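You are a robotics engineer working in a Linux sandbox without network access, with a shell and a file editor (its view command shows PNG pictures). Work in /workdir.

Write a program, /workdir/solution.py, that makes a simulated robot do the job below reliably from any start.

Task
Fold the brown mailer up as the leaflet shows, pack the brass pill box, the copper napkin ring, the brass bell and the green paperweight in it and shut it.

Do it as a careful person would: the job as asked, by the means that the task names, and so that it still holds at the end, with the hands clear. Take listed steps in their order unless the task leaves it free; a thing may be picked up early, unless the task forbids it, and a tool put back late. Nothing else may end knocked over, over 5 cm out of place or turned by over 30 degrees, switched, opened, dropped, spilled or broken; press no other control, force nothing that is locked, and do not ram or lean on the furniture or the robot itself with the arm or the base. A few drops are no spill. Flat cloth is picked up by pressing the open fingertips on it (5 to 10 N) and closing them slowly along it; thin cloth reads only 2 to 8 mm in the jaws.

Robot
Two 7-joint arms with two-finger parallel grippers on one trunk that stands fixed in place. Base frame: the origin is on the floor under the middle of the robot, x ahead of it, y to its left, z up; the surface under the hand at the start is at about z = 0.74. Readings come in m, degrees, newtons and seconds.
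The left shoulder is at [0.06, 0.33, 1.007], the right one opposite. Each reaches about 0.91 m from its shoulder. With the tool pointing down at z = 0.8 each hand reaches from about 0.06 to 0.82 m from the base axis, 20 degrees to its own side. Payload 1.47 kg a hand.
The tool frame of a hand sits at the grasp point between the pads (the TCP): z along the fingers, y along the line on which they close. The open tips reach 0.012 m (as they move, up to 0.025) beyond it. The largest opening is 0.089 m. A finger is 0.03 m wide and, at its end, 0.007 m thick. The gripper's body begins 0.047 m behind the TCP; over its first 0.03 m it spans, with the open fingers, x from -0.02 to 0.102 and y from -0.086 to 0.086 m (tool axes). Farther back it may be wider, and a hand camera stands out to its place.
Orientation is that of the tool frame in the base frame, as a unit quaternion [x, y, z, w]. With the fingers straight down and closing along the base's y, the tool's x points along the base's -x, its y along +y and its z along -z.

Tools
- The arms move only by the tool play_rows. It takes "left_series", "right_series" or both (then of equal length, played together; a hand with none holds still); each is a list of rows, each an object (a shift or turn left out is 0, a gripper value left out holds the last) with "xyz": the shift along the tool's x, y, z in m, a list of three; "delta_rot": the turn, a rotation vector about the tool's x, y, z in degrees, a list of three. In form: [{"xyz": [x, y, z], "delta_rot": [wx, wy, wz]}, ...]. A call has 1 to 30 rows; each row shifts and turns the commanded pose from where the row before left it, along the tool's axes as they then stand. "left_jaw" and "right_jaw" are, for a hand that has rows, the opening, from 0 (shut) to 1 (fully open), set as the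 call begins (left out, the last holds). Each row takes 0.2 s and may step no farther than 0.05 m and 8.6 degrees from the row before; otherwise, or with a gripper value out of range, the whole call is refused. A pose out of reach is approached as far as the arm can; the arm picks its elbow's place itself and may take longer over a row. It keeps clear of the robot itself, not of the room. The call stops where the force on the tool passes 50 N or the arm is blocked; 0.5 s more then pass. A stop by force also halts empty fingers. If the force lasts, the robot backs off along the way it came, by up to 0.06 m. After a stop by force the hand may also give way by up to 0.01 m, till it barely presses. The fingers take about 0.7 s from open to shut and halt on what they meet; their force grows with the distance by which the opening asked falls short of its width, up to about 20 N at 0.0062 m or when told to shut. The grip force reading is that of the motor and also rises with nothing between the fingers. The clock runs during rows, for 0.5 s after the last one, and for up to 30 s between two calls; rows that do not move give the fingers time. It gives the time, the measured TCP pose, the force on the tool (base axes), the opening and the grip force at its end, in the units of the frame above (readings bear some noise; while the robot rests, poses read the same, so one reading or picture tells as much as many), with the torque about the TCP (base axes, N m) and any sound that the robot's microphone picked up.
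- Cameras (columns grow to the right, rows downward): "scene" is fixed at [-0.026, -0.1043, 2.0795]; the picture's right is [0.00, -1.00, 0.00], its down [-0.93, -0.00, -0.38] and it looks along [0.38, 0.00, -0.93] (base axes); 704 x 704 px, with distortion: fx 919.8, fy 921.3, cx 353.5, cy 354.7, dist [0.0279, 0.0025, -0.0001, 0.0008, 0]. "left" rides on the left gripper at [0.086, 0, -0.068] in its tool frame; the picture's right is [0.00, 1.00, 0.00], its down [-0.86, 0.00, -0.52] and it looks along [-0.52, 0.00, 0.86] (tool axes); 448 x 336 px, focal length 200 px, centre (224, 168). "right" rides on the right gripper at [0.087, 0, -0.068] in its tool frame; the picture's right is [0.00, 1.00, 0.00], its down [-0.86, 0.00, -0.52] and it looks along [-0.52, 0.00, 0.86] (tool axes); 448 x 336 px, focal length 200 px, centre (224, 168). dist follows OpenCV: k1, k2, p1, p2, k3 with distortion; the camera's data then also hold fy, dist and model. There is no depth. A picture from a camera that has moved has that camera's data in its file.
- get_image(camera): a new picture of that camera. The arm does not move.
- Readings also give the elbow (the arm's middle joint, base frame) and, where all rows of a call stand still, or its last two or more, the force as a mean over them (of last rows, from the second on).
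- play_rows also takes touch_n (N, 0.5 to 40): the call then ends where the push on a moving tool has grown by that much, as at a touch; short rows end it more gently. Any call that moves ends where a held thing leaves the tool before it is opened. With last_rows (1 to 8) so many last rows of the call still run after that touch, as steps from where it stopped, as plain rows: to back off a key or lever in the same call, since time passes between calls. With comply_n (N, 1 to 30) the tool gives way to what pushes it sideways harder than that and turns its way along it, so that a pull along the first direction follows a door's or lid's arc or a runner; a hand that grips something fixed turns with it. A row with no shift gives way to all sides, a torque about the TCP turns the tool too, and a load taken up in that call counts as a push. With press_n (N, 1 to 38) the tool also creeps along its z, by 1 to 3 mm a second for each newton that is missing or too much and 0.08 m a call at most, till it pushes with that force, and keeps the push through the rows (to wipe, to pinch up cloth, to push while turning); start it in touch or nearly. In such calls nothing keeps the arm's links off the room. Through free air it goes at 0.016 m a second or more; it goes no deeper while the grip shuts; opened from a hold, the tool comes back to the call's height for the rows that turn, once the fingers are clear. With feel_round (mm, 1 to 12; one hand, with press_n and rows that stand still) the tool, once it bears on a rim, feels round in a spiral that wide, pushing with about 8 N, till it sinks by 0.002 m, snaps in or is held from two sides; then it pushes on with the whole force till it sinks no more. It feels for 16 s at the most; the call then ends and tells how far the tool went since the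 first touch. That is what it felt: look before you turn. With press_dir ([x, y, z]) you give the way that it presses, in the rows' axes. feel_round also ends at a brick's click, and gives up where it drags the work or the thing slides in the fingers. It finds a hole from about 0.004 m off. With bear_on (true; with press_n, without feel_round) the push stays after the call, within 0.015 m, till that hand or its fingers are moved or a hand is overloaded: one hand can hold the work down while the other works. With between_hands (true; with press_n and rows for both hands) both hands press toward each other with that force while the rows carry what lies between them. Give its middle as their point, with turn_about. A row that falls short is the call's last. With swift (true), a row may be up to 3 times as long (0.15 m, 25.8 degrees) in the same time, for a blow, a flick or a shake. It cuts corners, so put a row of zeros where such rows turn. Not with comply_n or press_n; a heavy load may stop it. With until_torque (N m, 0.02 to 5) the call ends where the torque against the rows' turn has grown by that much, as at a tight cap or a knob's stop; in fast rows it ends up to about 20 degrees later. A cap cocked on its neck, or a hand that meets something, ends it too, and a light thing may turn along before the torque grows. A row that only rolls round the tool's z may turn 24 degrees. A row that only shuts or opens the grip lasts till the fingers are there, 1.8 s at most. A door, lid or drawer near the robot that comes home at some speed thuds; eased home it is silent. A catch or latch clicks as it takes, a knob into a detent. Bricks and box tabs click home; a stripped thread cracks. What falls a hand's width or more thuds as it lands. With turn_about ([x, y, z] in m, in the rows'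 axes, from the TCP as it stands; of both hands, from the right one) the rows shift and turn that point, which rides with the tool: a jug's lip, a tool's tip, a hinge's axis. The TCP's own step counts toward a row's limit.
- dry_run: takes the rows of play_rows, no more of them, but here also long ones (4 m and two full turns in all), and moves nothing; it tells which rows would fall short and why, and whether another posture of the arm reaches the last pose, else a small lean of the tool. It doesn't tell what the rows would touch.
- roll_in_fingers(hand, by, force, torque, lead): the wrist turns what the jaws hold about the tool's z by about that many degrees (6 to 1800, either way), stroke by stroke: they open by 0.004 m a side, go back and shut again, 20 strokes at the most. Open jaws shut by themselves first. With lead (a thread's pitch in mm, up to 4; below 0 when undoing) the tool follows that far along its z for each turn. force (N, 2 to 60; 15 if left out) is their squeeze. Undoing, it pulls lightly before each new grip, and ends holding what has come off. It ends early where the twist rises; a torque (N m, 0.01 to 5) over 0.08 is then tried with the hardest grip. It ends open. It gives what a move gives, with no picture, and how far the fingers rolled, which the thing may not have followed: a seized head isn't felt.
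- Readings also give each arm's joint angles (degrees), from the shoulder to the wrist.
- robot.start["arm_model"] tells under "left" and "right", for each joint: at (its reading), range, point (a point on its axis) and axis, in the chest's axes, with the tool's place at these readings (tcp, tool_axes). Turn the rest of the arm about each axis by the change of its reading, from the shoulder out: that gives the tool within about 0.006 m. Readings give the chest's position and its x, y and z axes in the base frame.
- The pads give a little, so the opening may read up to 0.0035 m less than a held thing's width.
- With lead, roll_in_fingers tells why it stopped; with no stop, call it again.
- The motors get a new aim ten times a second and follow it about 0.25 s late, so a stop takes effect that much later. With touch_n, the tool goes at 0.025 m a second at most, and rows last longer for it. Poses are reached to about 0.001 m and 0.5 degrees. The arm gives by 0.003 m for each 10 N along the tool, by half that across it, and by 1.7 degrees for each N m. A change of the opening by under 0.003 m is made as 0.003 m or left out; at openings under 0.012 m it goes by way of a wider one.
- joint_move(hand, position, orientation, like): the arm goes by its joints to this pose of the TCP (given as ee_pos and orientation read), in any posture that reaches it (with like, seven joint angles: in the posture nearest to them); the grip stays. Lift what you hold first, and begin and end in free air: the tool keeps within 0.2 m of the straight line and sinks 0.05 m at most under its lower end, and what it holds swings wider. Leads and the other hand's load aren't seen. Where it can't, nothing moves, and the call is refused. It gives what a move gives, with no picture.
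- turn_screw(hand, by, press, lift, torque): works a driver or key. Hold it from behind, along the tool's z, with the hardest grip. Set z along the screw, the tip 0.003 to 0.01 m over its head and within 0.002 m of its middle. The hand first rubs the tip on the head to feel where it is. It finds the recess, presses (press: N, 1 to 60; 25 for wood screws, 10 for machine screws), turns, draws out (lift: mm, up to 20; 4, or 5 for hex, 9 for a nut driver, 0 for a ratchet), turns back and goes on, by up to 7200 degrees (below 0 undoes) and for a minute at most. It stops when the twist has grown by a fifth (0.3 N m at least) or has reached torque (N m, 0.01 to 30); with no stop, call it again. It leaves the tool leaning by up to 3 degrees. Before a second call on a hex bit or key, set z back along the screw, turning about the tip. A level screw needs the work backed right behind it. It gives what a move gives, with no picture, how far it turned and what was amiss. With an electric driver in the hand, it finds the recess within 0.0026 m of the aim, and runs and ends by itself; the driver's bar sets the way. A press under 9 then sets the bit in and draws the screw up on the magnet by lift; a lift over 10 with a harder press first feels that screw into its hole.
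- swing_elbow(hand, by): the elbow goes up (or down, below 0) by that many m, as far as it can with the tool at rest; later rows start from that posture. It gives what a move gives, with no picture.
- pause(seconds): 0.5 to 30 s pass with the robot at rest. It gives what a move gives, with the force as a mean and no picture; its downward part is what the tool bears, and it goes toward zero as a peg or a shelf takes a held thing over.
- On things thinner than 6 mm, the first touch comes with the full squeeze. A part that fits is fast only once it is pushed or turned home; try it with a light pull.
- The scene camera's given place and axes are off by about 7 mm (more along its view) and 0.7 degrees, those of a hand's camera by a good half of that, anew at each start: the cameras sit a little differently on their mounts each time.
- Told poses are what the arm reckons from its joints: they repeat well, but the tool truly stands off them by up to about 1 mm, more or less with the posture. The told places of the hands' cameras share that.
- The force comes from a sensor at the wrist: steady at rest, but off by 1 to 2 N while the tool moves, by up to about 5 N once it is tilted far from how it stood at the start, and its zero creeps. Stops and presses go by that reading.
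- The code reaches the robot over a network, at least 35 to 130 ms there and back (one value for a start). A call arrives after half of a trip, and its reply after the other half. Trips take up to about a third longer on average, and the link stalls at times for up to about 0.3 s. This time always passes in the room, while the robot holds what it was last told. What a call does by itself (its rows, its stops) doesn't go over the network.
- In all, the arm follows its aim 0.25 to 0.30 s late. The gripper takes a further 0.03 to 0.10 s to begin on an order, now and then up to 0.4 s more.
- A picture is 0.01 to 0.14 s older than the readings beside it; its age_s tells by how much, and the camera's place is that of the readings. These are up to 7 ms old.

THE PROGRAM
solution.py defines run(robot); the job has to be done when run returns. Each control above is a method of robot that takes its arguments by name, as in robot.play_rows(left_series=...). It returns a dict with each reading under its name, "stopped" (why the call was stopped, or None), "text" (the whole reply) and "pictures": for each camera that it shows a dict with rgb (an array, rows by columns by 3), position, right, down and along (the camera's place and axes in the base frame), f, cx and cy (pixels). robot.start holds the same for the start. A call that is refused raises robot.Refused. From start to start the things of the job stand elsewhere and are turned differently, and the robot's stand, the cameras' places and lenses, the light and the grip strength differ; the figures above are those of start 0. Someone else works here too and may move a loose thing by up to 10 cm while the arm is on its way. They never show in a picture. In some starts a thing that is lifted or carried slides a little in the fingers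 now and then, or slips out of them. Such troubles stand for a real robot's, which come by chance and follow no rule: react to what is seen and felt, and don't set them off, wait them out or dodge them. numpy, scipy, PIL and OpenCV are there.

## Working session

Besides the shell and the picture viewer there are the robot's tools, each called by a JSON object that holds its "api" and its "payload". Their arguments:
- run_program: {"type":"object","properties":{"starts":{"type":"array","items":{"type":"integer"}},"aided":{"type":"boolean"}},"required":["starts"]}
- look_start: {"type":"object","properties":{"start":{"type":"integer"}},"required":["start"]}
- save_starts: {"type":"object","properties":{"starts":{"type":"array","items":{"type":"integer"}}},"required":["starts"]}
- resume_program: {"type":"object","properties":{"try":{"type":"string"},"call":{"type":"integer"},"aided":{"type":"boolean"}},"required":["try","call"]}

Start 0 reads:
clock: 0.0
left_ee_pos: [0.4476, 0.1171, 1.0508]
left_orientation: [0.0, 1.0, 0.0, 0.0]
left_ft_force: [0.0, 0.0, 0.0]
left_torque: [0.0, 0.0, 0.0]
left_opening: 0.0888
left_grip_force: 0.0
left_joint angles: [41.2, -7.4, -11.6, 111.1, -1.5, 76.2, -150.0]
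left_elbow: [0.077, 0.329, 1.304]
right_ee_pos: [0.4584, -0.2288, 0.9958]
right_orientation: [0.0, 1.0, 0.0, 0.0]
right_ft_force: [0.0, 0.0, 0.0]
right_torque: [0.0, 0.0, 0.0]
right_opening: 0.0888
right_grip_force: 0.1
right_joint angles: [92.7, -35.8, -64.2, 123.1, -32.8, 76.7, -138.1]
right_elbow: [0.114, -0.481, 1.2581]
chest position: [0.0, -0.0001, 1.0068]
chest axes: [[1.0, -0.0002, 0.0], [0.0002, 1.0, 0.0], [0.0, 0.0, 1.0]]
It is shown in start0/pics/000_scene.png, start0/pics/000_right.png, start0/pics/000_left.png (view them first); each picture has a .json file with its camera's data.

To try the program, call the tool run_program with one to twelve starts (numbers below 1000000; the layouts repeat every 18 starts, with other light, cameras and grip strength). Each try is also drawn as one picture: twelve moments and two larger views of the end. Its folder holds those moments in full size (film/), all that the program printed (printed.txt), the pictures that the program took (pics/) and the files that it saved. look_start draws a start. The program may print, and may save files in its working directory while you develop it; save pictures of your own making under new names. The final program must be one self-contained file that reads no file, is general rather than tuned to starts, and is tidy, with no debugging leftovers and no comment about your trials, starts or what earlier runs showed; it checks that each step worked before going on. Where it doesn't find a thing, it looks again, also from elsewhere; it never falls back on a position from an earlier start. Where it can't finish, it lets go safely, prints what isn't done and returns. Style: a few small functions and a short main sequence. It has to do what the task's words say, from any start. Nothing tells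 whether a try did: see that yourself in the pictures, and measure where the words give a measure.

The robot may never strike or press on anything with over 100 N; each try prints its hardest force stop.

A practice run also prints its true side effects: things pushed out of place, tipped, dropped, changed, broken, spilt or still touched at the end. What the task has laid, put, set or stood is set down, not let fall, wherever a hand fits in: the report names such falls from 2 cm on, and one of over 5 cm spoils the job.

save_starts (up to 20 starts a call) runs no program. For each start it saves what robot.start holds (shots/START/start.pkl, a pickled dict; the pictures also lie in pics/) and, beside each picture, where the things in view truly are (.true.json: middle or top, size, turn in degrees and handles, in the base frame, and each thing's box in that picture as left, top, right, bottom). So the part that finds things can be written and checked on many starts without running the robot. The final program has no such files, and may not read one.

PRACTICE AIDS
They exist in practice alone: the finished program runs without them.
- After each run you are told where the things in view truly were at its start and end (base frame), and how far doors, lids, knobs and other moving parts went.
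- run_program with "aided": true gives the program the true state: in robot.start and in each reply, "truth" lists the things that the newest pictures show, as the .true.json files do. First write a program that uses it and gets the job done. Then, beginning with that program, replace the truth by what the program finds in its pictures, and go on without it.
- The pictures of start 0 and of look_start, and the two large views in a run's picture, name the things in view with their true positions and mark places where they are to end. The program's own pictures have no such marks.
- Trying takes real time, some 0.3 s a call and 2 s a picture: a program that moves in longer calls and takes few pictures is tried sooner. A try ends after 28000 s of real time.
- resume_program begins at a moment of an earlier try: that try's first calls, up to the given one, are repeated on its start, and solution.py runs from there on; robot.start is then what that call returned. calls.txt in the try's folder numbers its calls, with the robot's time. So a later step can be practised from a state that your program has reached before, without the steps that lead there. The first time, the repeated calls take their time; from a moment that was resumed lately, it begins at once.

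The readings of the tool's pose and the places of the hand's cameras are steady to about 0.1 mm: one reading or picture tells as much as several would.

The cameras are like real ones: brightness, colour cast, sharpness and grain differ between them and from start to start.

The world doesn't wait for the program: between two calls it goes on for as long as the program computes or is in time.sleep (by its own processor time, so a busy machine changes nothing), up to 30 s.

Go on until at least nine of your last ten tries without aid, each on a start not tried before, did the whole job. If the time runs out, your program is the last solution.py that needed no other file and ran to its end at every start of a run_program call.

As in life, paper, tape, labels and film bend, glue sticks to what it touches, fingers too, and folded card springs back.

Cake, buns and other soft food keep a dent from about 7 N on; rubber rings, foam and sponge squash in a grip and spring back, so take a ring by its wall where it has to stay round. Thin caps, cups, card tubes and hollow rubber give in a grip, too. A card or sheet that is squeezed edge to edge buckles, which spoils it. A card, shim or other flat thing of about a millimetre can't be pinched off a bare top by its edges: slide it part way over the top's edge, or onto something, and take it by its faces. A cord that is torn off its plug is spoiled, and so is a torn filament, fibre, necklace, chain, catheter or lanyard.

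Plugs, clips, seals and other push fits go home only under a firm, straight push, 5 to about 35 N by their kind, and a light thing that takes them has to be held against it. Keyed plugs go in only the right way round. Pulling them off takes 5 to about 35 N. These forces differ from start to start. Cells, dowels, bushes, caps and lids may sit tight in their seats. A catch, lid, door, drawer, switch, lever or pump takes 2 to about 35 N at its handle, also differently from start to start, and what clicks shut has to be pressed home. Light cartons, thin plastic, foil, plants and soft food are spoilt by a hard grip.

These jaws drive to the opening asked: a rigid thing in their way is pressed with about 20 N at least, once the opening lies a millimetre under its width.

```bash
cd /workdir; ls -laR . | head -50; cat start0/pics/*.json; nproc; free -g; python3 -V
```

```text
.:
total 16
drwxr-xr-x  4 agent agent 4096 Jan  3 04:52 .
drwxr-xr-x 22 root  root  4096 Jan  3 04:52 ..
drwxr-xr-x  2 agent agent 4096 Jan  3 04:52 pics
drwxr-xr-x  3 agent agent 4096 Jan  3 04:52 start0

./pics:
total 8
drwxr-xr-x 2 agent agent 4096 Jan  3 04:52 .
drwxr-xr-x 4 agent agent 4096 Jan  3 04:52 ..

./start0:
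total 12
drwxr-xr-x 3 agent agent 4096 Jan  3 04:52 .
drwxr-xr-x 4 agent agent 4096 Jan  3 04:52 ..
drwxr-xr-x 2 agent agent 4096 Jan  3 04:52 pics

./start0/pics:
total 1200
drwxr-xr-x 2 agent agent   4096 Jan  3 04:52 .
drwxr-xr-x 3 agent agent   4096 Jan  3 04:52 ..
-rw-r--r-- 1 agent agent    197 Jan  1  1970 000_left.json
-rw-r--r-- 1 agent agent 234902 Jan  1  1970 000_left.png
-rw-r--r-- 1 agent agent    193 Jan  1  1970 000_right.json
-rw-r--r-- 1 agent agent 259797 Jan  1  1970 000_right.png
-rw-r--r-- 1 agent agent    272 Jan  1  1970 000_scene.json
-rw-r--r-- 1 agent agent 706223 Jan  1  1970 000_scene.png
{"position": [0.3606, 0.1169, 1.1174], "right": [-0.0001, 1.0, -0.0004], "down": [0.8555, 0.0002, 0.5178], "along": [0.5178, -0.0004, -0.8555], "f": 200.3, "cx": 224.0, "cy": 168.0, "age_s": 0.041}{"position": [0.3711, -0.2286, 1.0644], "right": [-0.0002, 1.0, 0.0], "down": [0.8556, 0.0001, 0.5177], "along": [0.5177, 0.0001, -0.8556], "f": 200.3, "cx": 224.0, "cy": 168.0, "age_s": 0.028}{"position": [-0.026, -0.1043, 2.0795], "right": [0.001, -1.0, 0.0], "down": [-0.9251, -0.001, -0.3797], "along": [0.3797, 0.0004, -0.9251], "f": 919.8, "cx": 353.5, "cy": 354.7, "fy": 921.3, "dist": [0.0279, 0.0025, -0.0001, 0.0008, 0], "model": "radial", "age_s": 0.015}2
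               total        used        free      shared  buff/cache   available
Mem:               3           0           3           0           0           3
Swap:              0           0           0
Python 3.13.15
```

View /workdir/start0/pics/000_scene.png

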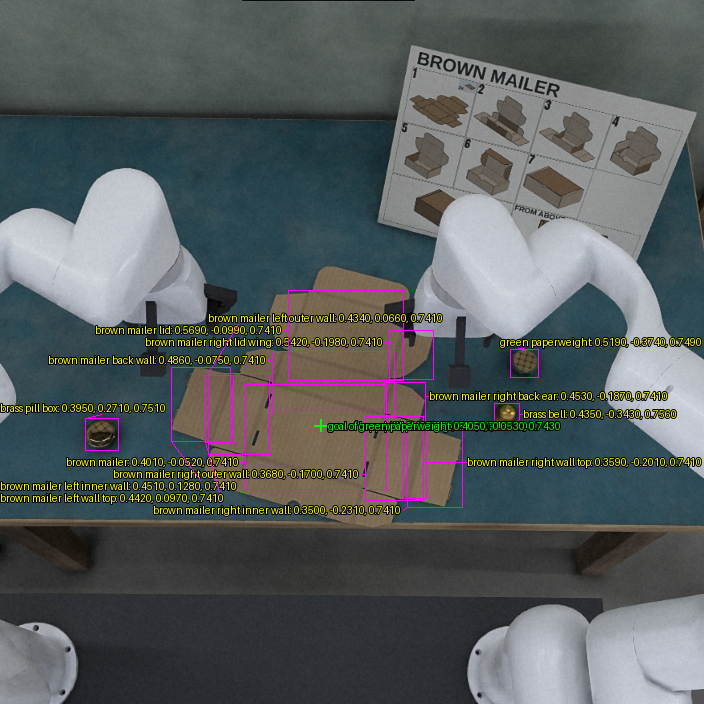

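View /workdir/start0/pics/000_right.png

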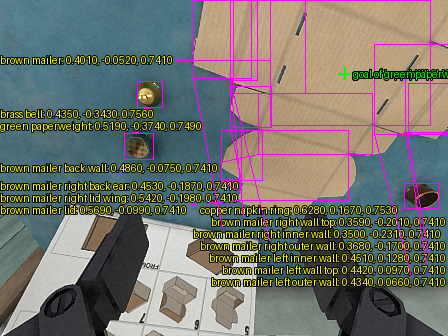

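View /workdir/start0/pics/000_left.png

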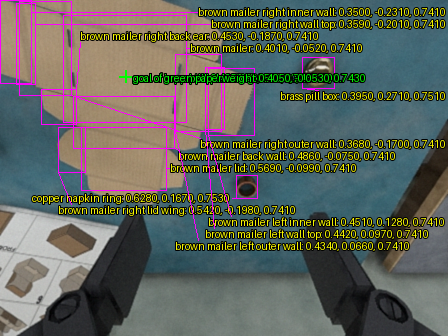

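{"api": "save_starts", "payload": {"starts": [0,1,2,3,4,5,6,7,8,9,10,11,12,13,14,15,16,17]}}

```text
shots/0: start.pkl, pics/000_scene.true.json, pics/000_right.true.json, pics/000_left.true.json
shots/1: start.pkl, pics/000_scene.true.json, pics/000_right.true.json, pics/000_left.true.json
shots/2: start.pkl, pics/000_scene.true.json, pics/000_right.true.json, pics/000_left.true.json
shots/3: start.pkl, pics/000_scene.true.json, pics/000_right.true.json, pics/000_left.true.json
shots/4: start.pkl, pics/000_scene.true.json, pics/000_right.true.json, pics/000_left.true.json
shots/5: start.pkl, pics/000_scene.true.json, pics/000_right.true.json, pics/000_left.true.json
shots/6: start.pkl, pics/000_scene.true.json, pics/000_right.true.json, pics/000_left.true.json
shots/7: start.pkl, pics/000_scene.true.json, pics/000_right.true.json, pics/000_left.true.json
shots/8: start.pkl, pics/000_scene.true.json, pics/000_right.true.json, pics/000_left.true.json
shots/9: start.pkl, pics/000_scene.true.json, pics/000_right.true.json, pics/000_left.true.json
shots/10: start.pkl, pics/000_scene.true.json, pics/000_right.true.json, pics/000_left.true.json
shots/11: start.pkl, pics/000_scene.true.json, pics/000_right.true.json, pics/000_left.true.json
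shots/12: start.pkl, pics/000_scene.true.json, pics/000_right.true.json, pics/000_left.true.json
shots/13: start.pkl, pics/000_scene.true.json, pics/000_right.true.json, pics/000_left.true.json
shots/14: start.pkl, pics/000_scene.true.json, pics/000_right.true.json, pics/000_left.true.json
shots/15: start.pkl, pics/000_scene.true.json, pics/000_right.true.json, pics/000_left.true.json
shots/16: start.pkl, pics/000_scene.true.json, pics/000_right.true.json, pics/000_left.true.json
shots/17: start.pkl, pics/000_scene.true.json, pics/000_right.true.json, pics/000_left.true.json
```

```bash
cd /workdir; ls shots/0 shots/0/pics; cat shots/0/pics/000_scene.true.json; echo; python3 -c "
import pickle
d=pickle.load(open('shots/0/start.pkl','rb'))
for k,v in d.items():
    if k=='pictures':
        for c,p in v.items(): print(c,{a:(b if a!='rgb' else b.shape) for a,b in p.items()})
    else: print(k,':',v)
"
```

```text
shots/0:
pics
start.pkl

shots/0/pics:
000_left.json
000_left.png
000_left.true.json
000_right.json
000_right.png
000_right.true.json
000_scene.json
000_scene.png
000_scene.true.json
{"time_s": 0.0, "things": [{"name": "brown mailer", "centre": [0.401, -0.052, 0.741], "size": [0.186, 0.118, 0.003], "yaw": -106.0, "tilt": 0, "foot_top_z": [0.74, 0.743], "box": [245, 384, 386, 489]}, {"name": "brass pill box", "centre": [0.395, 0.271, 0.751], "size": [0.045, 0.045, 0.023], "yaw": 98.0, "tilt": 0, "foot_top_z": [0.74, 0.763], "box": [85, 418, 118, 450]}, {"name": "brown mailer inside", "top": [0.405, -0.053, 0.743], "size": [0.142, 0.091], "yaw": -106.0}, {"name": "copper napkin ring", "centre": [0.628, 0.167, 0.753], "size": [0.044, 0.044, 0.026], "yaw": 48.0, "tilt": 0, "foot_top_z": [0.74, 0.766]}, {"name": "brass bell", "centre": [0.435, -0.343, 0.756], "size":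 [0.038, 0.038, 0.033], "yaw": -148.0, "tilt": 0, "foot_top_z": [0.74, 0.773], "box": [494, 403, 519, 427]}, {"name": "green paperweight", "centre": [0.519, -0.374, 0.749], "size": [0.041, 0.041, 0.018], "yaw": -49.0, "tilt": 0, "foot_top_z": [0.74, 0.758], "box": [510, 349, 538, 377]}, {"name": "brown mailer right back ear", "centre": [0.453, -0.187, 0.741], "handles": [[0.444, -0.206, 0.741]], "moves": "turns", "axis": [-0.96, 0.27, 0.0], "pivot": [0.462, -0.162, 0.741], "now": 0.0, "shut_open": [90.0, 0.0], "box": [384, 382, 425, 422]}, {"name": "brown mailer right lid wing", "centre": [0.542, -0.198, 0.741], "handles": [[0.549, -0.221, 0.741]], "moves": "turns", "axis": [-0.96, 0.27, 0.0], "pivot": [0.545, -0.177, 0.741], "now": 0.0, "shut_open": [90.0, 0.0], "box": [389, 330, 433, 379]}, {"name": "brown mailer right wall top", "centre": [0.359, -0.201, 0.741], "moves": "turns", "axis": [-0.96, 0.27, 0.0], "pivot": [0.36, -0.197, 0.741], "now": 0.0, "shut_open": [90.0, 0.0], "box": [403, 427, 426, 498]}, {"name": "brown mailer right inner wall", "centre": [0.35, -0.231, 0.741], "handles": [[0.345, -0.251, 0.741]], "moves": "turns", "axis": [-0.96, 0.27, 0.0], "pivot": [0.358, -0.204, 0.741], "now": 0.0, "shut_open": [90.0, 0.0], "box": [407, 429, 462, 507]}, {"name": "brown mailer right outer wall", "centre": [0.368, -0.17, 0.741], "moves": "turns", "axis": [-0.96, 0.27, 0.0], "pivot": [0.376, -0.142, 0.741], "now": -0.0, "shut_open": [90.0, 0.0], "box": [365, 416, 423, 500]}, {"name": "brown mailer back wall", "centre": [0.486, -0.075, 0.741], "moves": "turns", "axis": [-0.27, -0.96, 0.0], "pivot": [0.458, -0.068, 0.741], "now": -0.0, "shut_open": [90.0, 0.0], "box": [272, 351, 394, 415]}, {"name": "brown mailer lid", "centre": [0.569, -0.099, 0.741], "moves": "turns",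 "axis": [-0.27, -0.96, 0.0], "pivot": [0.513, -0.083, 0.741], "now": -0.0, "shut_open": [90.0, 0.0], "box": [288, 290, 403, 380]}, {"name": "brown mailer left inner wall", "centre": [0.451, 0.128, 0.741], "handles": [[0.456, 0.148, 0.741]], "moves": "turns", "axis": [0.96, -0.27, 0.0], "pivot": [0.443, 0.101, 0.741], "now": 0.0, "shut_open": [90.0, 0.0], "box": [171, 367, 230, 441]}, {"name": "brown mailer left wall top", "centre": [0.442, 0.097, 0.741], "moves": "turns", "axis": [0.96, -0.27, 0.0], "pivot": [0.441, 0.094, 0.741], "now": 0.0, "shut_open": [90.0, 0.0], "box": [205, 375, 233, 442]}, {"name": "brown mailer left outer wall", "centre": [0.434, 0.066, 0.741], "moves": "turns", "axis": [0.96, -0.27, 0.0], "pivot": [0.426, 0.038, 0.741], "now": -0.0, "shut_open": [90.0, 0.0], "box": [208, 373, 269, 454]}]}
stopped : None
text : clock: 0.0
left_ee_pos: [0.4476, 0.1171, 1.0508]
left_orientation: [0.0, 1.0, 0.0, 0.0]
left_ft_force: [0.0, 0.0, 0.0]
left_torque: [0.0, 0.0, 0.0]
left_opening: 0.0888
left_grip_force: 0.0
left_joint angles: [41.2, -7.4, -11.6, 111.1, -1.5, 76.2, -150.0]
left_elbow: [0.077, 0.329, 1.304]
right_ee_pos: [0.4584, -0.2288, 0.9958]
right_orientation: [0.0, 1.0, 0.0, 0.0]
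right_ft_force: [0.0, 0.0, 0.0]
right_torque: [0.0, 0.0, 0.0]
right_opening: 0.0888
right_grip_force: 0.1
right_joint angles: [92.7, -35.8, -64.2, 123.1, -32.8, 76.7, -138.1]
right_elbow: [0.114, -0.481, 1.2581]
chest position: [0.0, -0.0001, 1.0068]
chest axes: [[1.0, -0.0002, 0.0], [0.0002, 1.0, 0.0], [0.0, 0.0, 1.0]]
clock : 0.0
left_ee_pos : [0.4476, 0.1171, 1.0508]
left_orientation : [0.0, 1.0, 0.0, 0.0]
left_ft_force : [0.0, 0.0, 0.0]
left_torque : [0.0, 0.0, 0.0]
left_opening : 0.0888
left_grip_force : 0.0
left_joint angles : [41.2, -7.4, -11.6, 111.1, -1.5, 76.2, -150.0]
left_elbow : [0.077, 0.329, 1.304]
right_ee_pos : [0.4584, -0.2288, 0.9958]
right_orientation : [0.0, 1.0, 0.0, 0.0]
right_ft_force : [0.0, 0.0, 0.0]
right_torque : [0.0, 0.0, 0.0]
right_opening : 0.0888
right_grip_force : 0.1
right_joint angles : [92.7, -35.8, -64.2, 123.1, -32.8, 76.7, -138.1]
right_elbow : [0.114, -0.481, 1.2581]
chest position : [0.0, -0.0001, 1.0068]
chest axes : [[1.0, -0.0002, 0.0], [0.0002, 1.0, 0.0], [0.0, 0.0, 1.0]]
scene {'position': array([-0.026 , -0.1043,  2.0795]), 'right': array([ 0.001, -1.   ,  0.   ]), 'down': array([-0.9251, -0.001 , -0.3797]), 'along': array([ 3.797e-01,  4.000e-04, -9.251e-01]), 'f': 919.8, 'cx': 353.5, 'cy': 354.7, 'fy': 921.3, 'dist': array([ 0.0279,  0.0025, -0.0001,  0.0008,  0.    ]), 'model': 'radial', 'age_s': 0.015, 'rgb': (704, 704, 3)}
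right {'position': array([ 0.3711, -0.2286,  1.0644]), 'right': array([-2.e-04,  1.e+00,  0.e+00]), 'down': array([8.556e-01, 1.000e-04, 5.177e-01]), 'along': array([ 5.177e-01,  1.000e-04, -8.556e-01]), 'f': 200.3, 'cx': 224.0, 'cy': 168.0, 'age_s': 0.028, 'rgb': (336, 448, 3)}
left {'position': array([0.3606, 0.1169, 1.1174]), 'right': array([-1.e-04,  1.e+00, -4.e-04]), 'down': array([8.555e-01, 2.000e-04, 5.178e-01]), 'along': array([ 5.178e-01, -4.000e-04, -8.555e-01]), 'f': 200.3, 'cx': 224.0, 'cy': 168.0, 'age_s': 0.041, 'rgb': (336, 448, 3)}
arm_model : {'left': {'at': [41.2, -7.43, -11.61, 111.1, -1.52, 76.17, -149.99], 'range': [[-175.0, 175.0], [-116.0, 118.0], [-175.0, 175.0], [-3.0, 181.0], [-175.0, 175.0], [-95.0, 178.0], [-175.0, 175.0]], 'point': [[0.06, 0.33, 0.0], [0.06, 0.33, 0.0], [0.0315, 0.355, 0.2905], [0.0768, 0.3293, 0.2972], [0.3818, 0.1553, 0.2906], [0.3818, 0.1553, 0.2906], [0.4476, 0.1172, 0.1937]], 'axis': [[0.0, 0.0, -1.0], [0.6586, 0.7525, 0.0], [0.0973, -0.0852, -0.9916], [0.495, 0.8685, -0.026], [-0.8406, 0.4862, 0.2388], [0.5007, 0.8656, -0.0002], [-0.0002, 0.0003, 1.0]], 'slides': [False, False, False, False, False, False, False], 'tcp': [0.4476, 0.1172, 0.0439], 'tool_axes': [[-1.0, 0.0005, -0.0002], [0.0005, 1.0, -0.0003], [0.0002, -0.0003, -1.0]]}, 'right': {'at': [92.71, -35.84, -64.25, 123.08, -32.8, 76.73, -138.09], 'range': [[-175.0, 175.0], [-116.0, 118.0], [-175.0, 175.0], [-3.0, 181.0], [-175.0, 175.0], [-95.0, 178.0], [-175.0, 175.0]], 'point': [[0.06, -0.33, 0.0], [0.06, -0.33, 0.0], [0.0681, -0.5014, 0.2375], [0.1145, -0.4807, 0.2509], [0.4019, -0.2794, 0.2357], [0.4019, -0.2794, 0.2357], [0.4584, -0.2287, 0.1387]], 'axis': [[0.0, 0.0, 1.0], [-0.9989, -0.0474, 0.0], [0.0277, -0.5849, 0.8106], [-0.4685, 0.7087, 0.5274], [0.7247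, 0.6498, -0.2293], [-0.6675, 0.7446, 0.0002], [0.0001, 0.0003, -1.0]], 'slides': [False, False, False, False, False, False, False], 'tcp': [0.4585, -0.2286, -0.0111], 'tool_axes': [[-1.0, 0.0006, -0.0001], [0.0006, 1.0, 0.0003], [0.0001, 0.0003, -1.0]]}}
```

```bash
cd /workdir; python3 -c "
from PIL import Image
for n,rng in enumerate([range(0,9),range(9,18)]):
    M=Image.new('RGB',(704*3,560*3))
    for j,i in enumerate(rng):
        im=Image.open(f'shots/{i}/pics/000_scene.png').crop((0,0,704,560))
        M.paste(im,((j%3)*704,(j//3)*560))
    M.save(f'/tmp/m{n}.png')
"; pip list 2>/dev/null
```

```text
(no output)
```

View /tmp/m0.png

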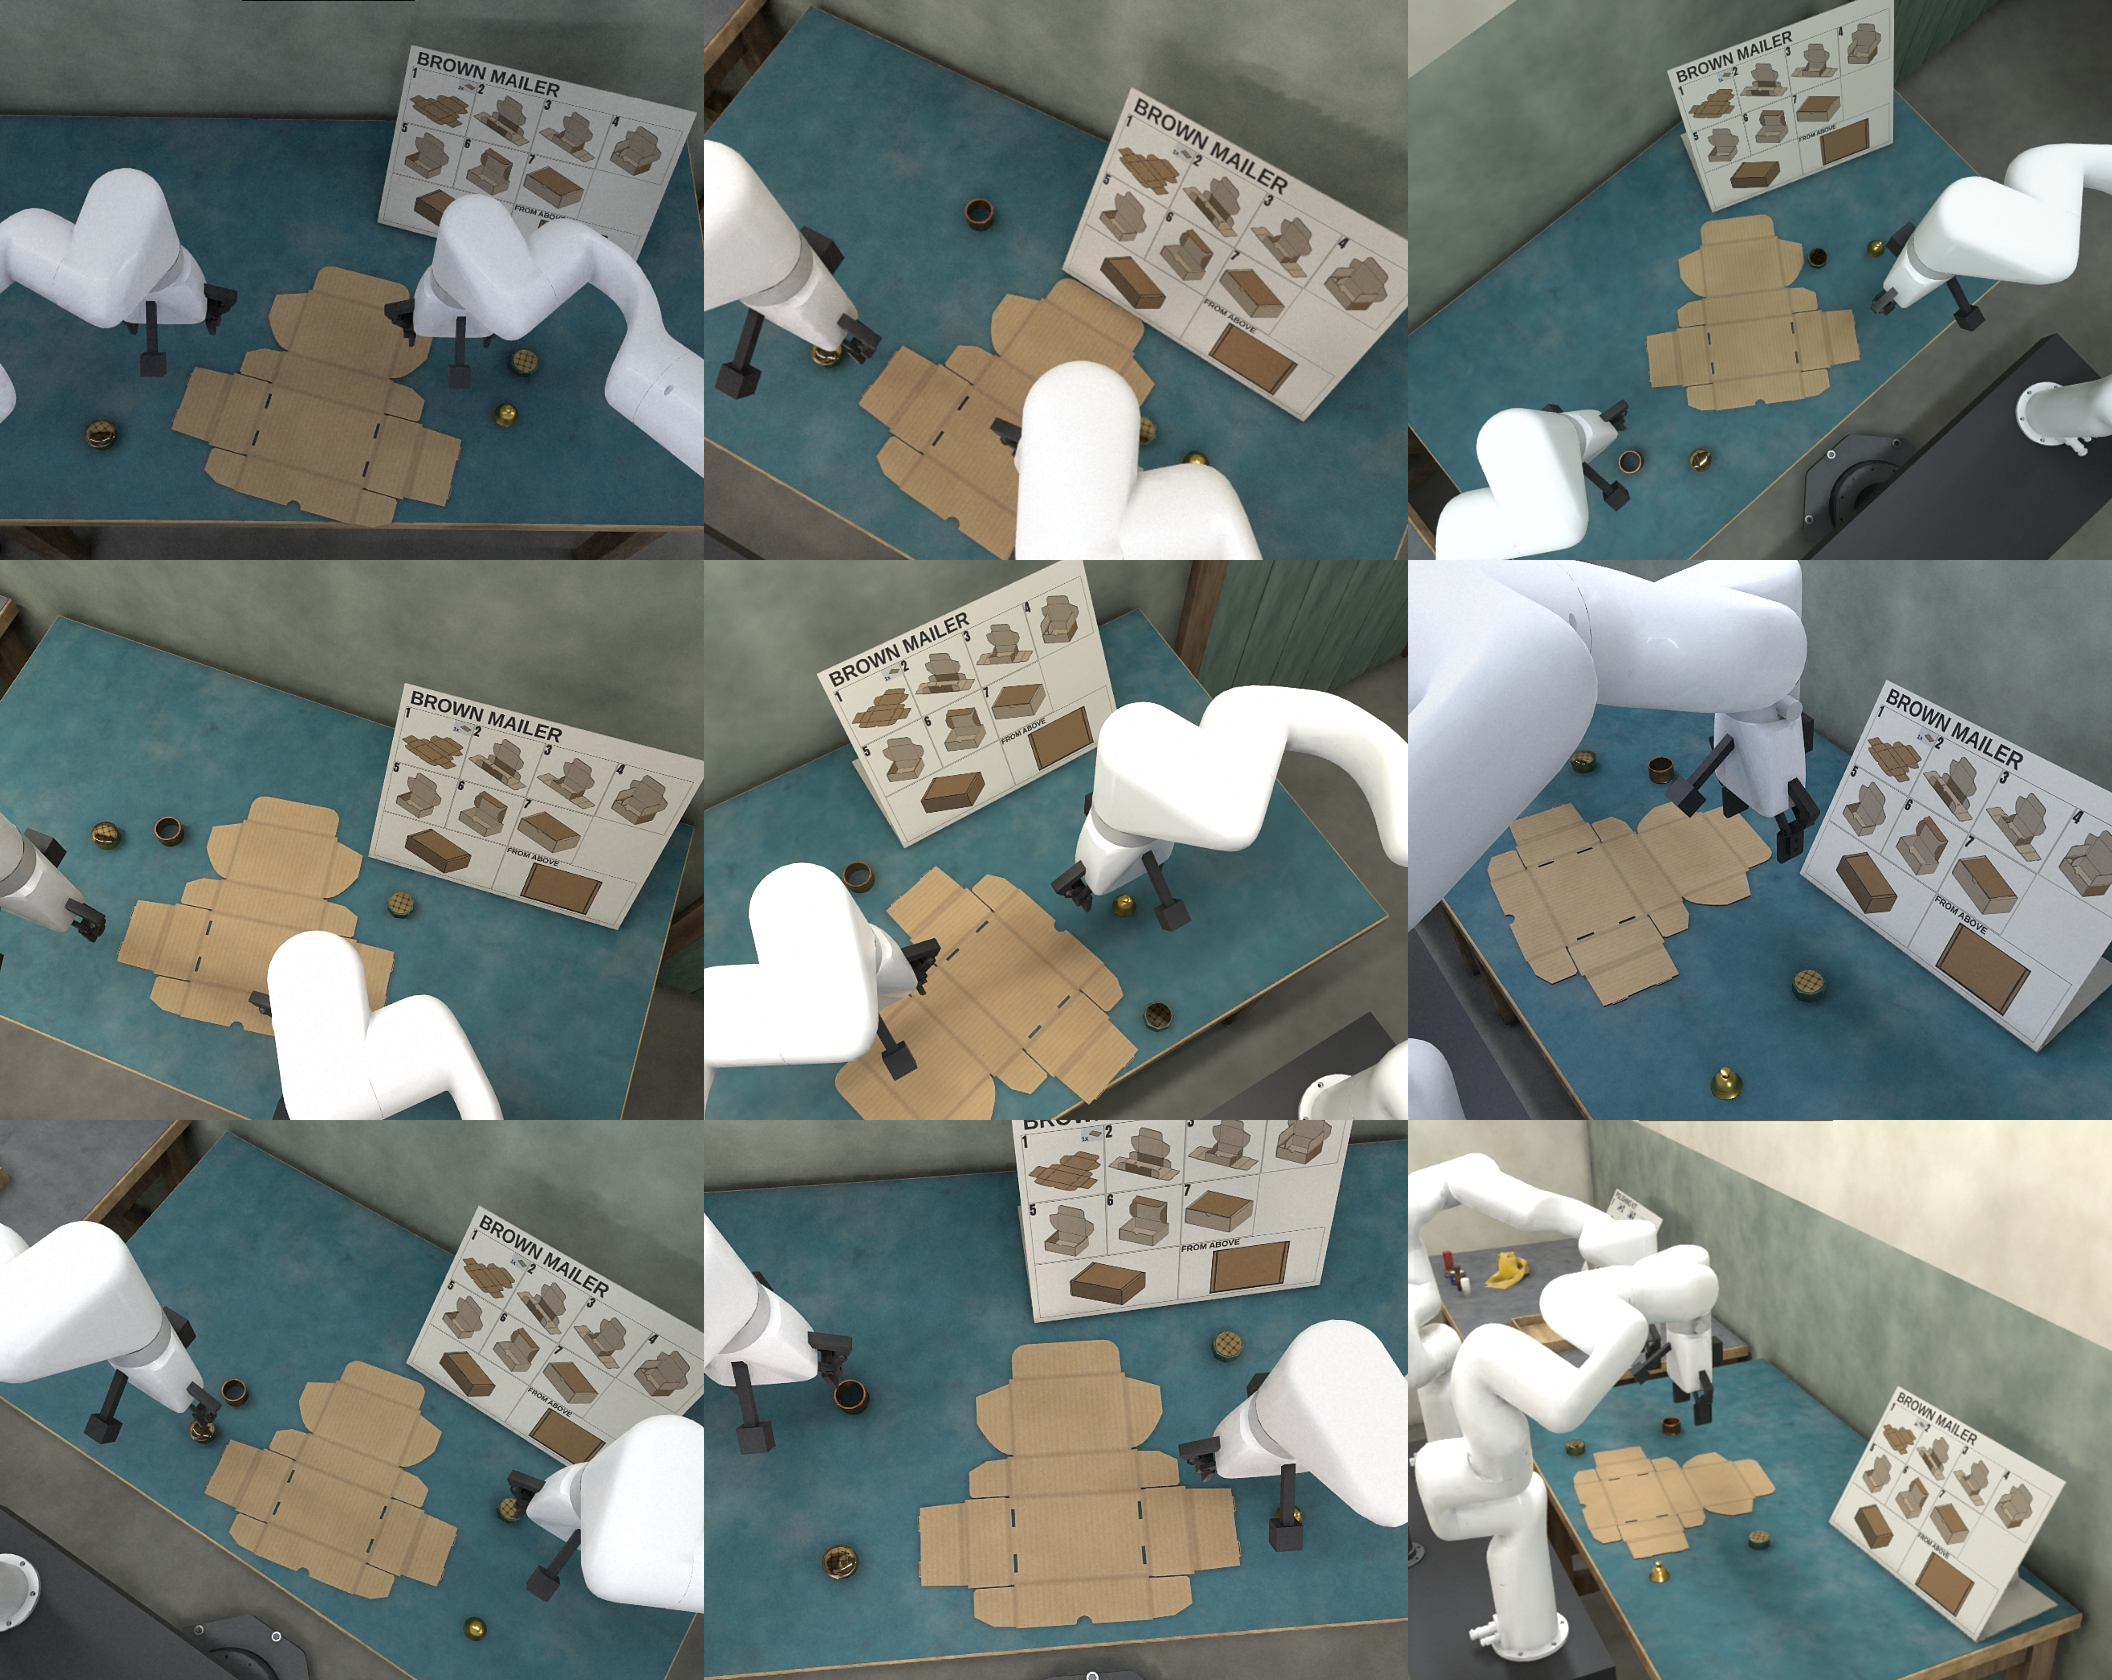

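View /tmp/m1.png

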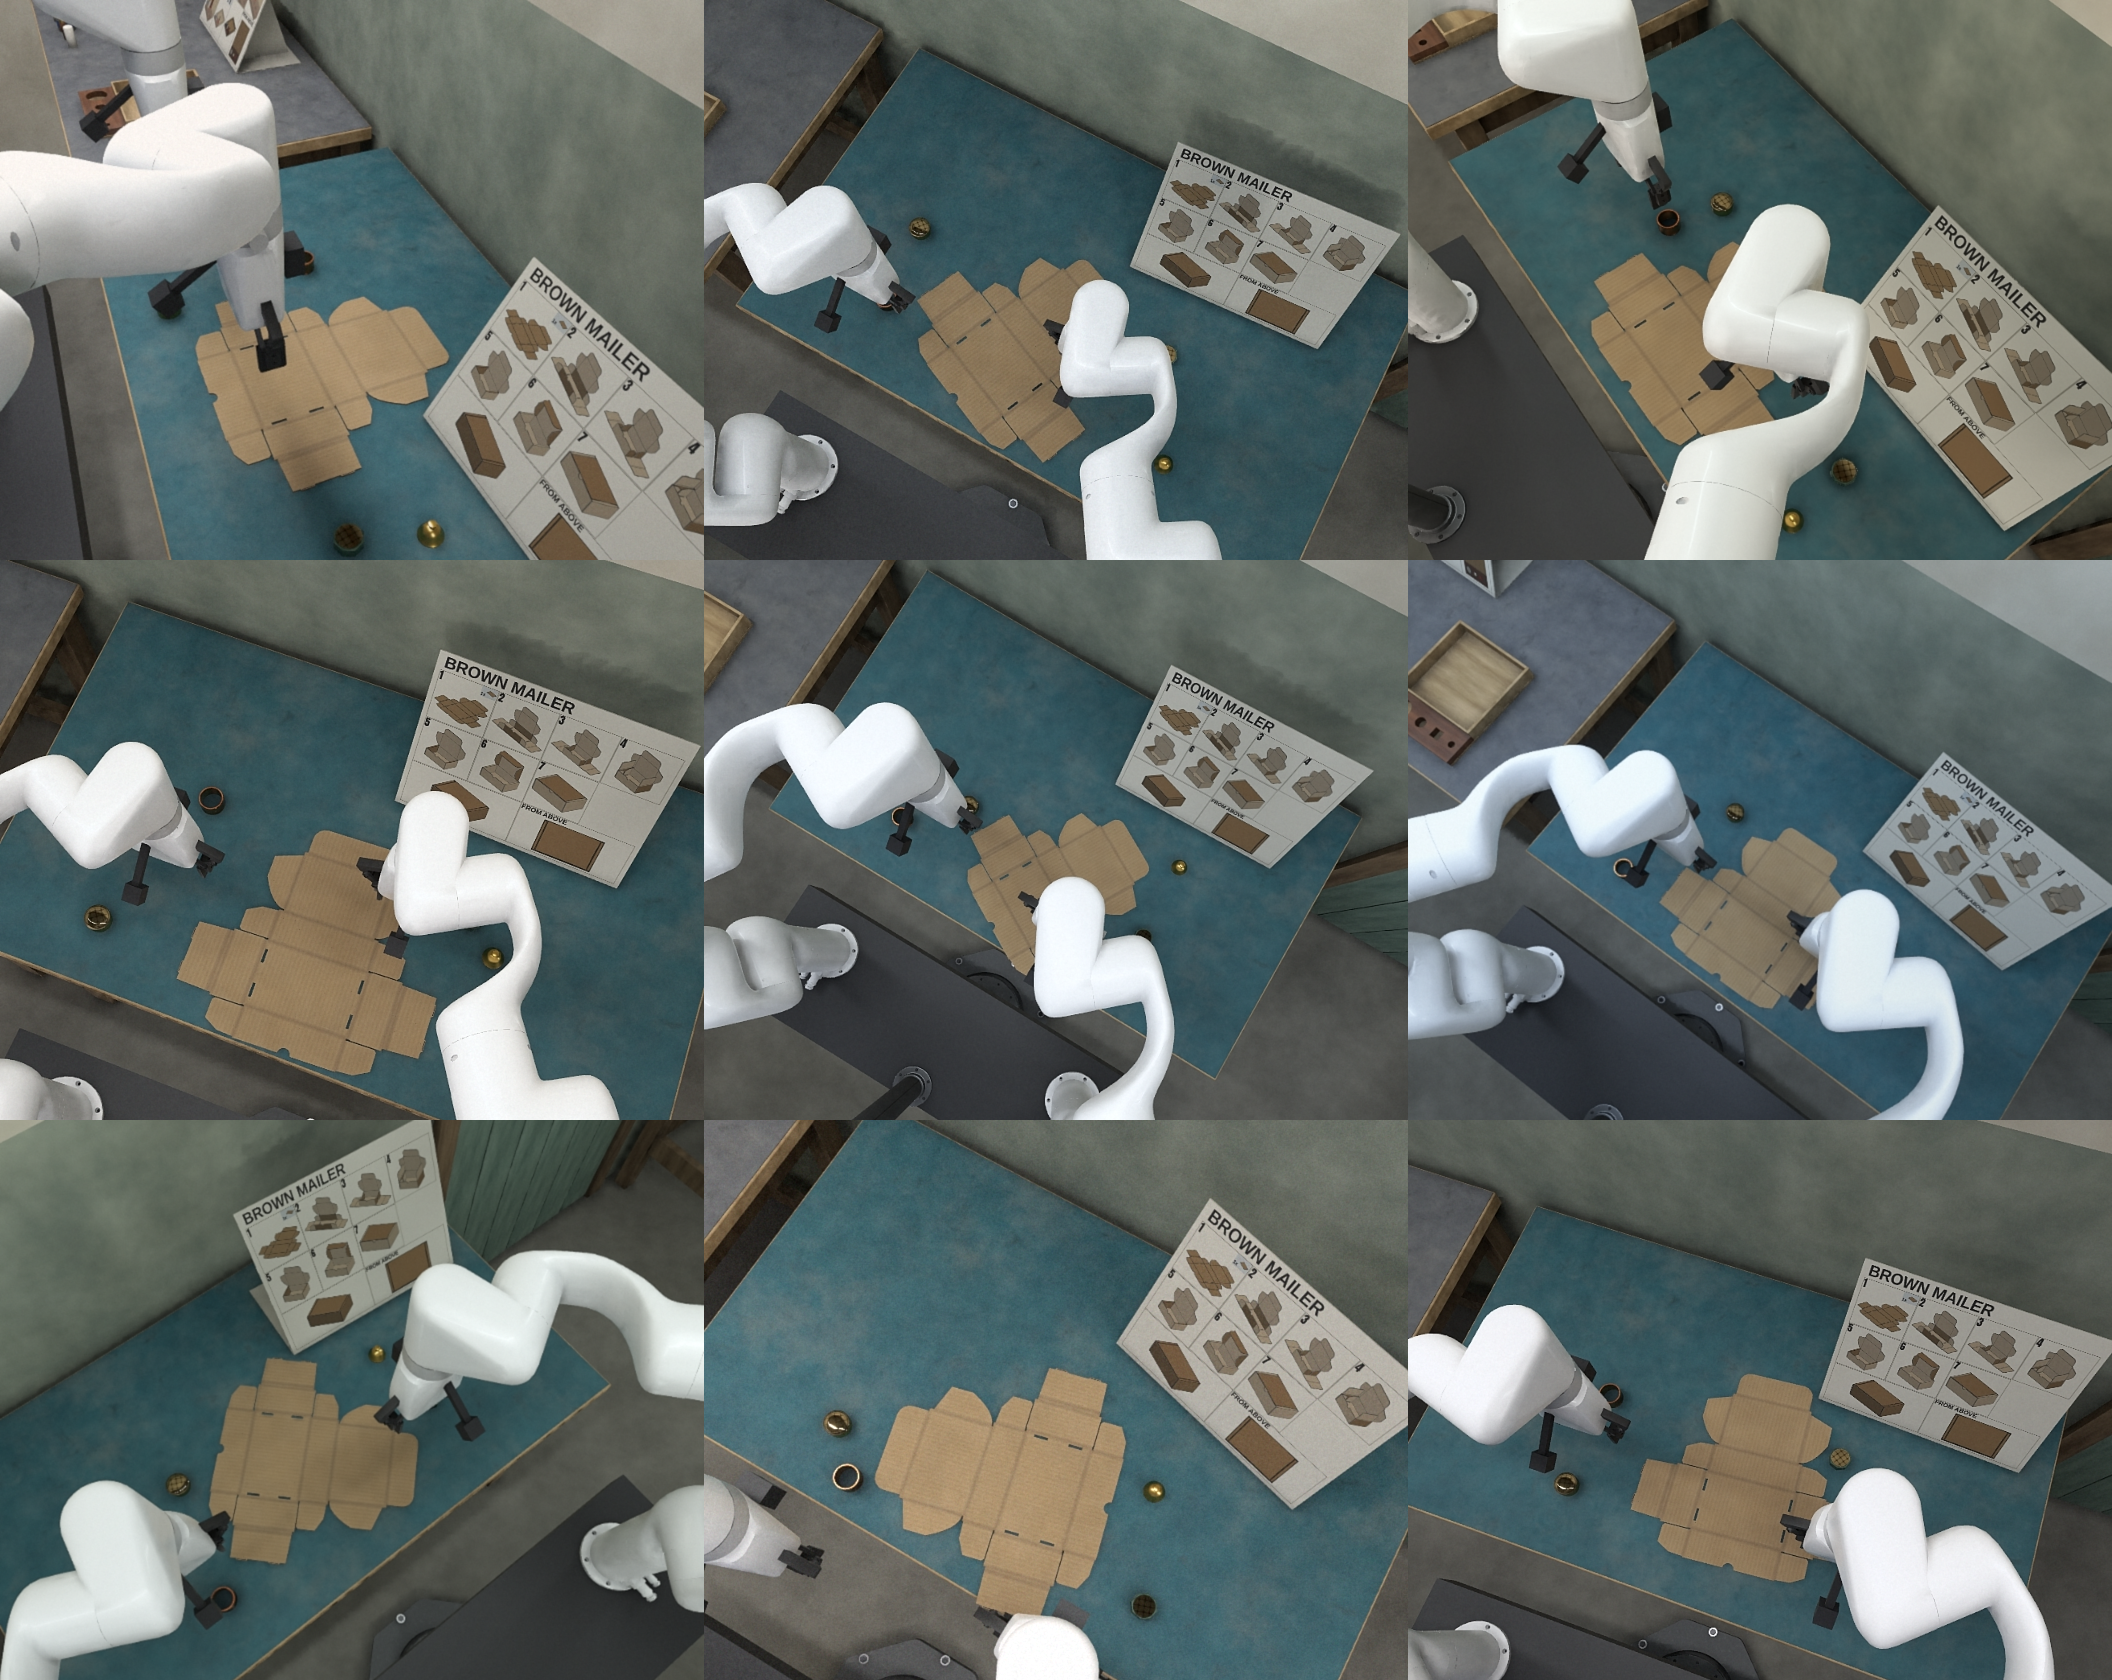

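```bash
cd /workdir; python3 -c "
import json,glob
names=set()
for i in range(18):
    T={}
    for f in glob.glob(f'shots/{i}/pics/*.true.json'):
        for t in json.load(open(f))['things']: T[t['name']]=t
    names|=set(T)
    m=T['brown mailer']
    print(i,m['centre'],m['size'],m['yaw'],T['brown mailer inside']['size'])
    for n in T:
        if 'mailer' not in n: print('     ',n,T[n].get('centre'),T[n].get('size'),T[n].get('yaw'))
print(names)
"; python3 -c "import mujoco" ; python3 -c "import matplotlib; print('mpl')"; python3 -c "import cv2,scipy,numpy; print(cv2.__version__,scipy.__version__,numpy.__version__)"; which gcc g++
```

```text
0 [0.401, -0.052, 0.741] [0.186, 0.118, 0.003] -106.0 [0.142, 0.091]
      brass pill box [0.395, 0.271, 0.751] [0.045, 0.045, 0.023] 98.0
      copper napkin ring [0.628, 0.167, 0.753] [0.044, 0.044, 0.026] 48.0
      brass bell [0.435, -0.343, 0.756] [0.038, 0.038, 0.033] -148.0
      green paperweight [0.519, -0.374, 0.749] [0.041, 0.041, 0.018] -49.0
1 [0.448, -0.049, 0.741] [0.186, 0.118, 0.003] -95.0 [0.142, 0.091]
      brass pill box [0.457, 0.248, 0.751] [0.045, 0.045, 0.023] 2.0
      copper napkin ring [0.759, 0.166, 0.753] [0.044, 0.044, 0.026] -126.0
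      brass bell [0.566, -0.3, 0.756] [0.038, 0.038, 0.033] -64.0
      green paperweight [0.57, -0.21, 0.749] [0.041, 0.041, 0.018] 159.0
2 [0.549, 0.028, 0.741] [0.186, 0.118, 0.003] -124.0 [0.142, 0.091]
      brass pill box [0.446, 0.253, 0.751] [0.045, 0.045, 0.023] -11.0
      copper napkin ring [0.533, 0.357, 0.753] [0.044, 0.044, 0.026] -166.0
      brass bell [0.539, -0.308, 0.756] [0.038, 0.038, 0.033] -121.0
      green paperweight [0.603, -0.199, 0.749] [0.041, 0.041, 0.018] 170.0
3 [0.548, -0.088, 0.741] [0.186, 0.118, 0.003] -80.0 [0.142, 0.091]
      brass pill box [0.646, 0.232, 0.751] [0.045, 0.045, 0.023] 98.0
      copper napkin ring [0.692, 0.135, 0.753] [0.044, 0.044, 0.026] -45.0
      brass bell [0.495, -0.316, 0.756] [0.038, 0.038, 0.033] 8.0
      green paperweight [0.713, -0.273, 0.749] [0.041, 0.041, 0.018] 150.0
4 [0.479, -0.027, 0.741] [0.186, 0.118, 0.003] 16.0 [0.142, 0.091]
      brass pill box [0.412, 0.369, 0.751] [0.045, 0.045, 0.023] 113.0
      copper napkin ring [0.738, 0.095, 0.753] [0.044, 0.044, 0.026] -118.0
      brass bell [0.49, -0.242, 0.756] [0.038, 0.038, 0.033] -176.0
      green paperweight [0.314, -0.187, 0.749] [0.041, 0.041, 0.018] -12.0
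5 [0.389, 0.058, 0.741] [0.186, 0.118, 0.003] -98.0 [0.142, 0.091]
      brass pill box [0.541, 0.345, 0.751] [0.045, 0.045, 0.023] 23.0
      copper napkin ring [0.633, 0.234, 0.753] [0.044, 0.044, 0.026] -73.0
      brass bell [0.364, -0.337, 0.756] [0.038, 0.038, 0.033] -38.0
      green paperweight [0.531, -0.288, 0.749] [0.041, 0.041, 0.018] -11.0
      leaflet [0.768, -0.315, 0.873] [0.42, 0.193, 0.265] -87.0
6 [0.47, -0.044, 0.741] [0.186, 0.118, 0.003] -79.0 [0.142, 0.091]
      brass pill box [0.466, 0.224, 0.751] [0.045, 0.045, 0.023] -125.0
      copper napkin ring [0.555, 0.22, 0.753] [0.044, 0.044, 0.026] -91.0
      brass bell [0.437, -0.351, 0.756] [0.038, 0.038, 0.033] 24.0
      green paperweight [0.639, -0.302, 0.749] [0.041, 0.041, 0.018] 136.0
7 [0.412, 0.024, 0.741] [0.186, 0.118, 0.003] -91.0 [0.142, 0.091]
      brass pill box [0.402, 0.344, 0.751] [0.045, 0.045, 0.023] -30.0
      copper napkin ring [0.633, 0.324, 0.753] [0.044, 0.044, 0.026] 86.0
      brass bell [0.414, -0.265, 0.756] [0.038, 0.038, 0.033] -72.0
      green paperweight [0.666, -0.212, 0.749] [0.041, 0.041, 0.018] 12.0
8 [0.369, 0.006, 0.741] [0.186, 0.118, 0.003] -97.0 [0.142, 0.091]
      brass pill box [0.313, 0.256, 0.751] [0.045, 0.045, 0.023] -72.0
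      copper napkin ring [0.544, 0.254, 0.753] [0.044, 0.044, 0.026] 61.0
      brass bell [0.313, -0.269, 0.756] [0.038, 0.038, 0.033] -142.0
      green paperweight [0.522, -0.256, 0.749] [0.041, 0.041, 0.018] 108.0
9 [0.503, 0.032, 0.741] [0.186, 0.118, 0.003] -90.0 [0.142, 0.091]
      brass pill box [0.368, 0.261, 0.751] [0.045, 0.045, 0.023] -66.0
      copper napkin ring [0.635, 0.288, 0.753] [0.044, 0.044, 0.026] 90.0
      brass bell [0.603, -0.317, 0.756] [0.038, 0.038, 0.033] -58.0
      green paperweight [0.495, -0.286, 0.749] [0.041, 0.041, 0.018] -23.0
10 [0.426, 0.106, 0.741] [0.186, 0.118, 0.003] -113.0 [0.142, 0.091]
      brass pill box [0.597, 0.401, 0.751] [0.045, 0.045, 0.023] -68.0
      copper napkin ring [0.428, 0.376, 0.753] [0.044, 0.044, 0.026] 23.0
      brass bell [0.408, -0.28, 0.756] [0.038, 0.038, 0.033] 13.0
      green paperweight [0.606, -0.184, 0.749] [0.041, 0.041, 0.018] -15.0
11 [0.367, 0.01, 0.741] [0.186, 0.118, 0.003] -90.0 [0.142, 0.091]
      brass pill box [0.605, 0.221, 0.751] [0.045, 0.045, 0.023] 147.0
      copper napkin ring [0.496, 0.245, 0.753] [0.044, 0.044, 0.026] -14.0
      brass bell [0.344, -0.344, 0.756] [0.038, 0.038, 0.033] 35.0
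      green paperweight [0.459, -0.334, 0.749] [0.041, 0.041, 0.018] -57.0
12 [0.393, 0.042, 0.741] [0.186, 0.118, 0.003] -88.0 [0.142, 0.091]
      brass pill box [0.379, 0.42, 0.751] [0.045, 0.045, 0.023] -175.0
      copper napkin ring [0.649, 0.324, 0.753] [0.044, 0.044, 0.026] 129.0
      brass bell [0.555, -0.237, 0.756] [0.038, 0.038, 0.033] 83.0
      green paperweight [0.606, -0.178, 0.749] [0.041, 0.041, 0.018] -178.0
13 [0.403, -0.017, 0.741] [0.186, 0.118, 0.003] -119.0 [0.142, 0.091]
      brass pill box [0.521, 0.235, 0.751] [0.045, 0.045, 0.023] -162.0
      copper napkin ring [0.413, 0.354, 0.753] [0.044, 0.044, 0.026] 110.0
      brass bell [0.654, -0.274, 0.756] [0.038, 0.038, 0.033] 95.0
      green paperweight [0.463, -0.282, 0.749] [0.041, 0.041, 0.018] 143.0
14 [0.409, -0.005, 0.741] [0.186, 0.118, 0.003] -90.0 [0.142, 0.091]
      brass pill box [0.638, 0.195, 0.751] [0.045, 0.045, 0.023] 88.0
      copper napkin ring [0.369, 0.322, 0.753] [0.044, 0.044, 0.026] -49.0
      brass bell [0.583, -0.387, 0.756] [0.038, 0.038, 0.033] -3.0
      green paperweight [0.589, -0.281, 0.749] [0.041, 0.041, 0.018] -90.0
15 [0.62, 0.057, 0.741] [0.186, 0.118, 0.003] 135.0 [0.142, 0.091]
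      brass pill box [0.683, 0.246, 0.751] [0.045, 0.045, 0.023] -56.0
      copper napkin ring [0.443, 0.297, 0.753] [0.044, 0.044, 0.026] -7.0
      brass bell [0.672, -0.246, 0.756] [0.038, 0.038, 0.033] 26.0
      green paperweight [0.522, -0.268, 0.749] [0.041, 0.041, 0.018] -24.0
16 [0.629, -0.071, 0.741] [0.186, 0.118, 0.003] 14.0 [0.142, 0.091]
      brass pill box [0.548, 0.292, 0.751] [0.045, 0.045, 0.023] 102.0
      copper napkin ring [0.478, 0.223, 0.753] [0.044, 0.044, 0.026] 103.0
      brass bell [0.72, -0.236, 0.756] [0.038, 0.038, 0.033] 151.0
      green paperweight [0.541, -0.31, 0.749] [0.041, 0.041, 0.018] 168.0
17 [0.475, -0.036, 0.741] [0.186, 0.118, 0.003] -85.0 [0.142, 0.091]
      brass pill box [0.407, 0.306, 0.751] [0.045, 0.045, 0.023] 72.0
      copper napkin ring [0.607, 0.298, 0.753] [0.044, 0.044, 0.026] 92.0
      brass bell [0.394, -0.298, 0.756] [0.038, 0.038, 0.033] -61.0
      green paperweight [0.634, -0.183, 0.749] [0.041, 0.041, 0.018] 23.0
{'brown mailer left back ear', 'brown mailer right inner wall', 'leaflet', 'brown mailer right back ear', 'copper napkin ring', 'brass pill box', 'brown mailer front wall', 'brown mailer back wall', 'brown mailer left inner wall', 'brown mailer left wall top', 'brown mailer lid', 'brown mailer right front ear', 'brass bell', 'brown mailer left lid wing', 'brown mailer tuck flap', 'brown mailer left front ear', 'brown mailer left outer wall', 'brown mailer right lid wing', 'brown mailer right outer wall', 'green paperweight', 'brown mailer', 'brown mailer right wall top', 'brown mailer inside'}
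4.12.0 1.16.1 2.3.5Traceback (most recent call last):
  File "<string>", line 1, in <module>
    import matplotlib; print('mpl')
    ^^^^^^^^^^^^^^^^^
ModuleNotFoundError: No module named 'matplotlib'
which: no gcc in (/usr/local/sbin:/usr/local/bin:/usr/sbin:/usr/bin:/sbin:/bin)
which: no g++ in (/usr/local/sbin:/usr/local/bin:/usr/sbin:/usr/bin:/sbin:/bin)
```

```bash
cd /workdir; python3 -c "import mujoco; print(mujoco.__version__)"; python3 -c "
import importlib.metadata as m
print(sorted((d.metadata['Name'],d.version) for d in m.distributions()))"; python3 -c "
from PIL import Image
im=Image.open('shots/7/pics/000_scene.png').crop((300,0,660,210)).resize((1440,840),Image.LANCZOS); im.save('/tmp/l7.png')
im=Image.open('shots/1/pics/000_scene.png').crop((350,80,704,430)).resize((1416,1400),Image.LANCZOS); im.save('/tmp/l1.png')
"
```

```text
3.10.0
[('PyOpenGL', '3.1.10'), ('absl-py', '2.2.2'), ('etils', '1.12.0'), ('fsspec', '2024.12.0'), ('glfw', '2.10.0'), ('importlib_resources', '6.4.4'), ('mujoco', '3.10.0'), ('numpy', '2.3.5'), ('opencv-python-headless', '4.12.0.88'), ('pillow', '12.3.0'), ('scipy', '1.16.1'), ('typing_extensions', '4.15.0'), ('zipp', '3.21.0')]
```

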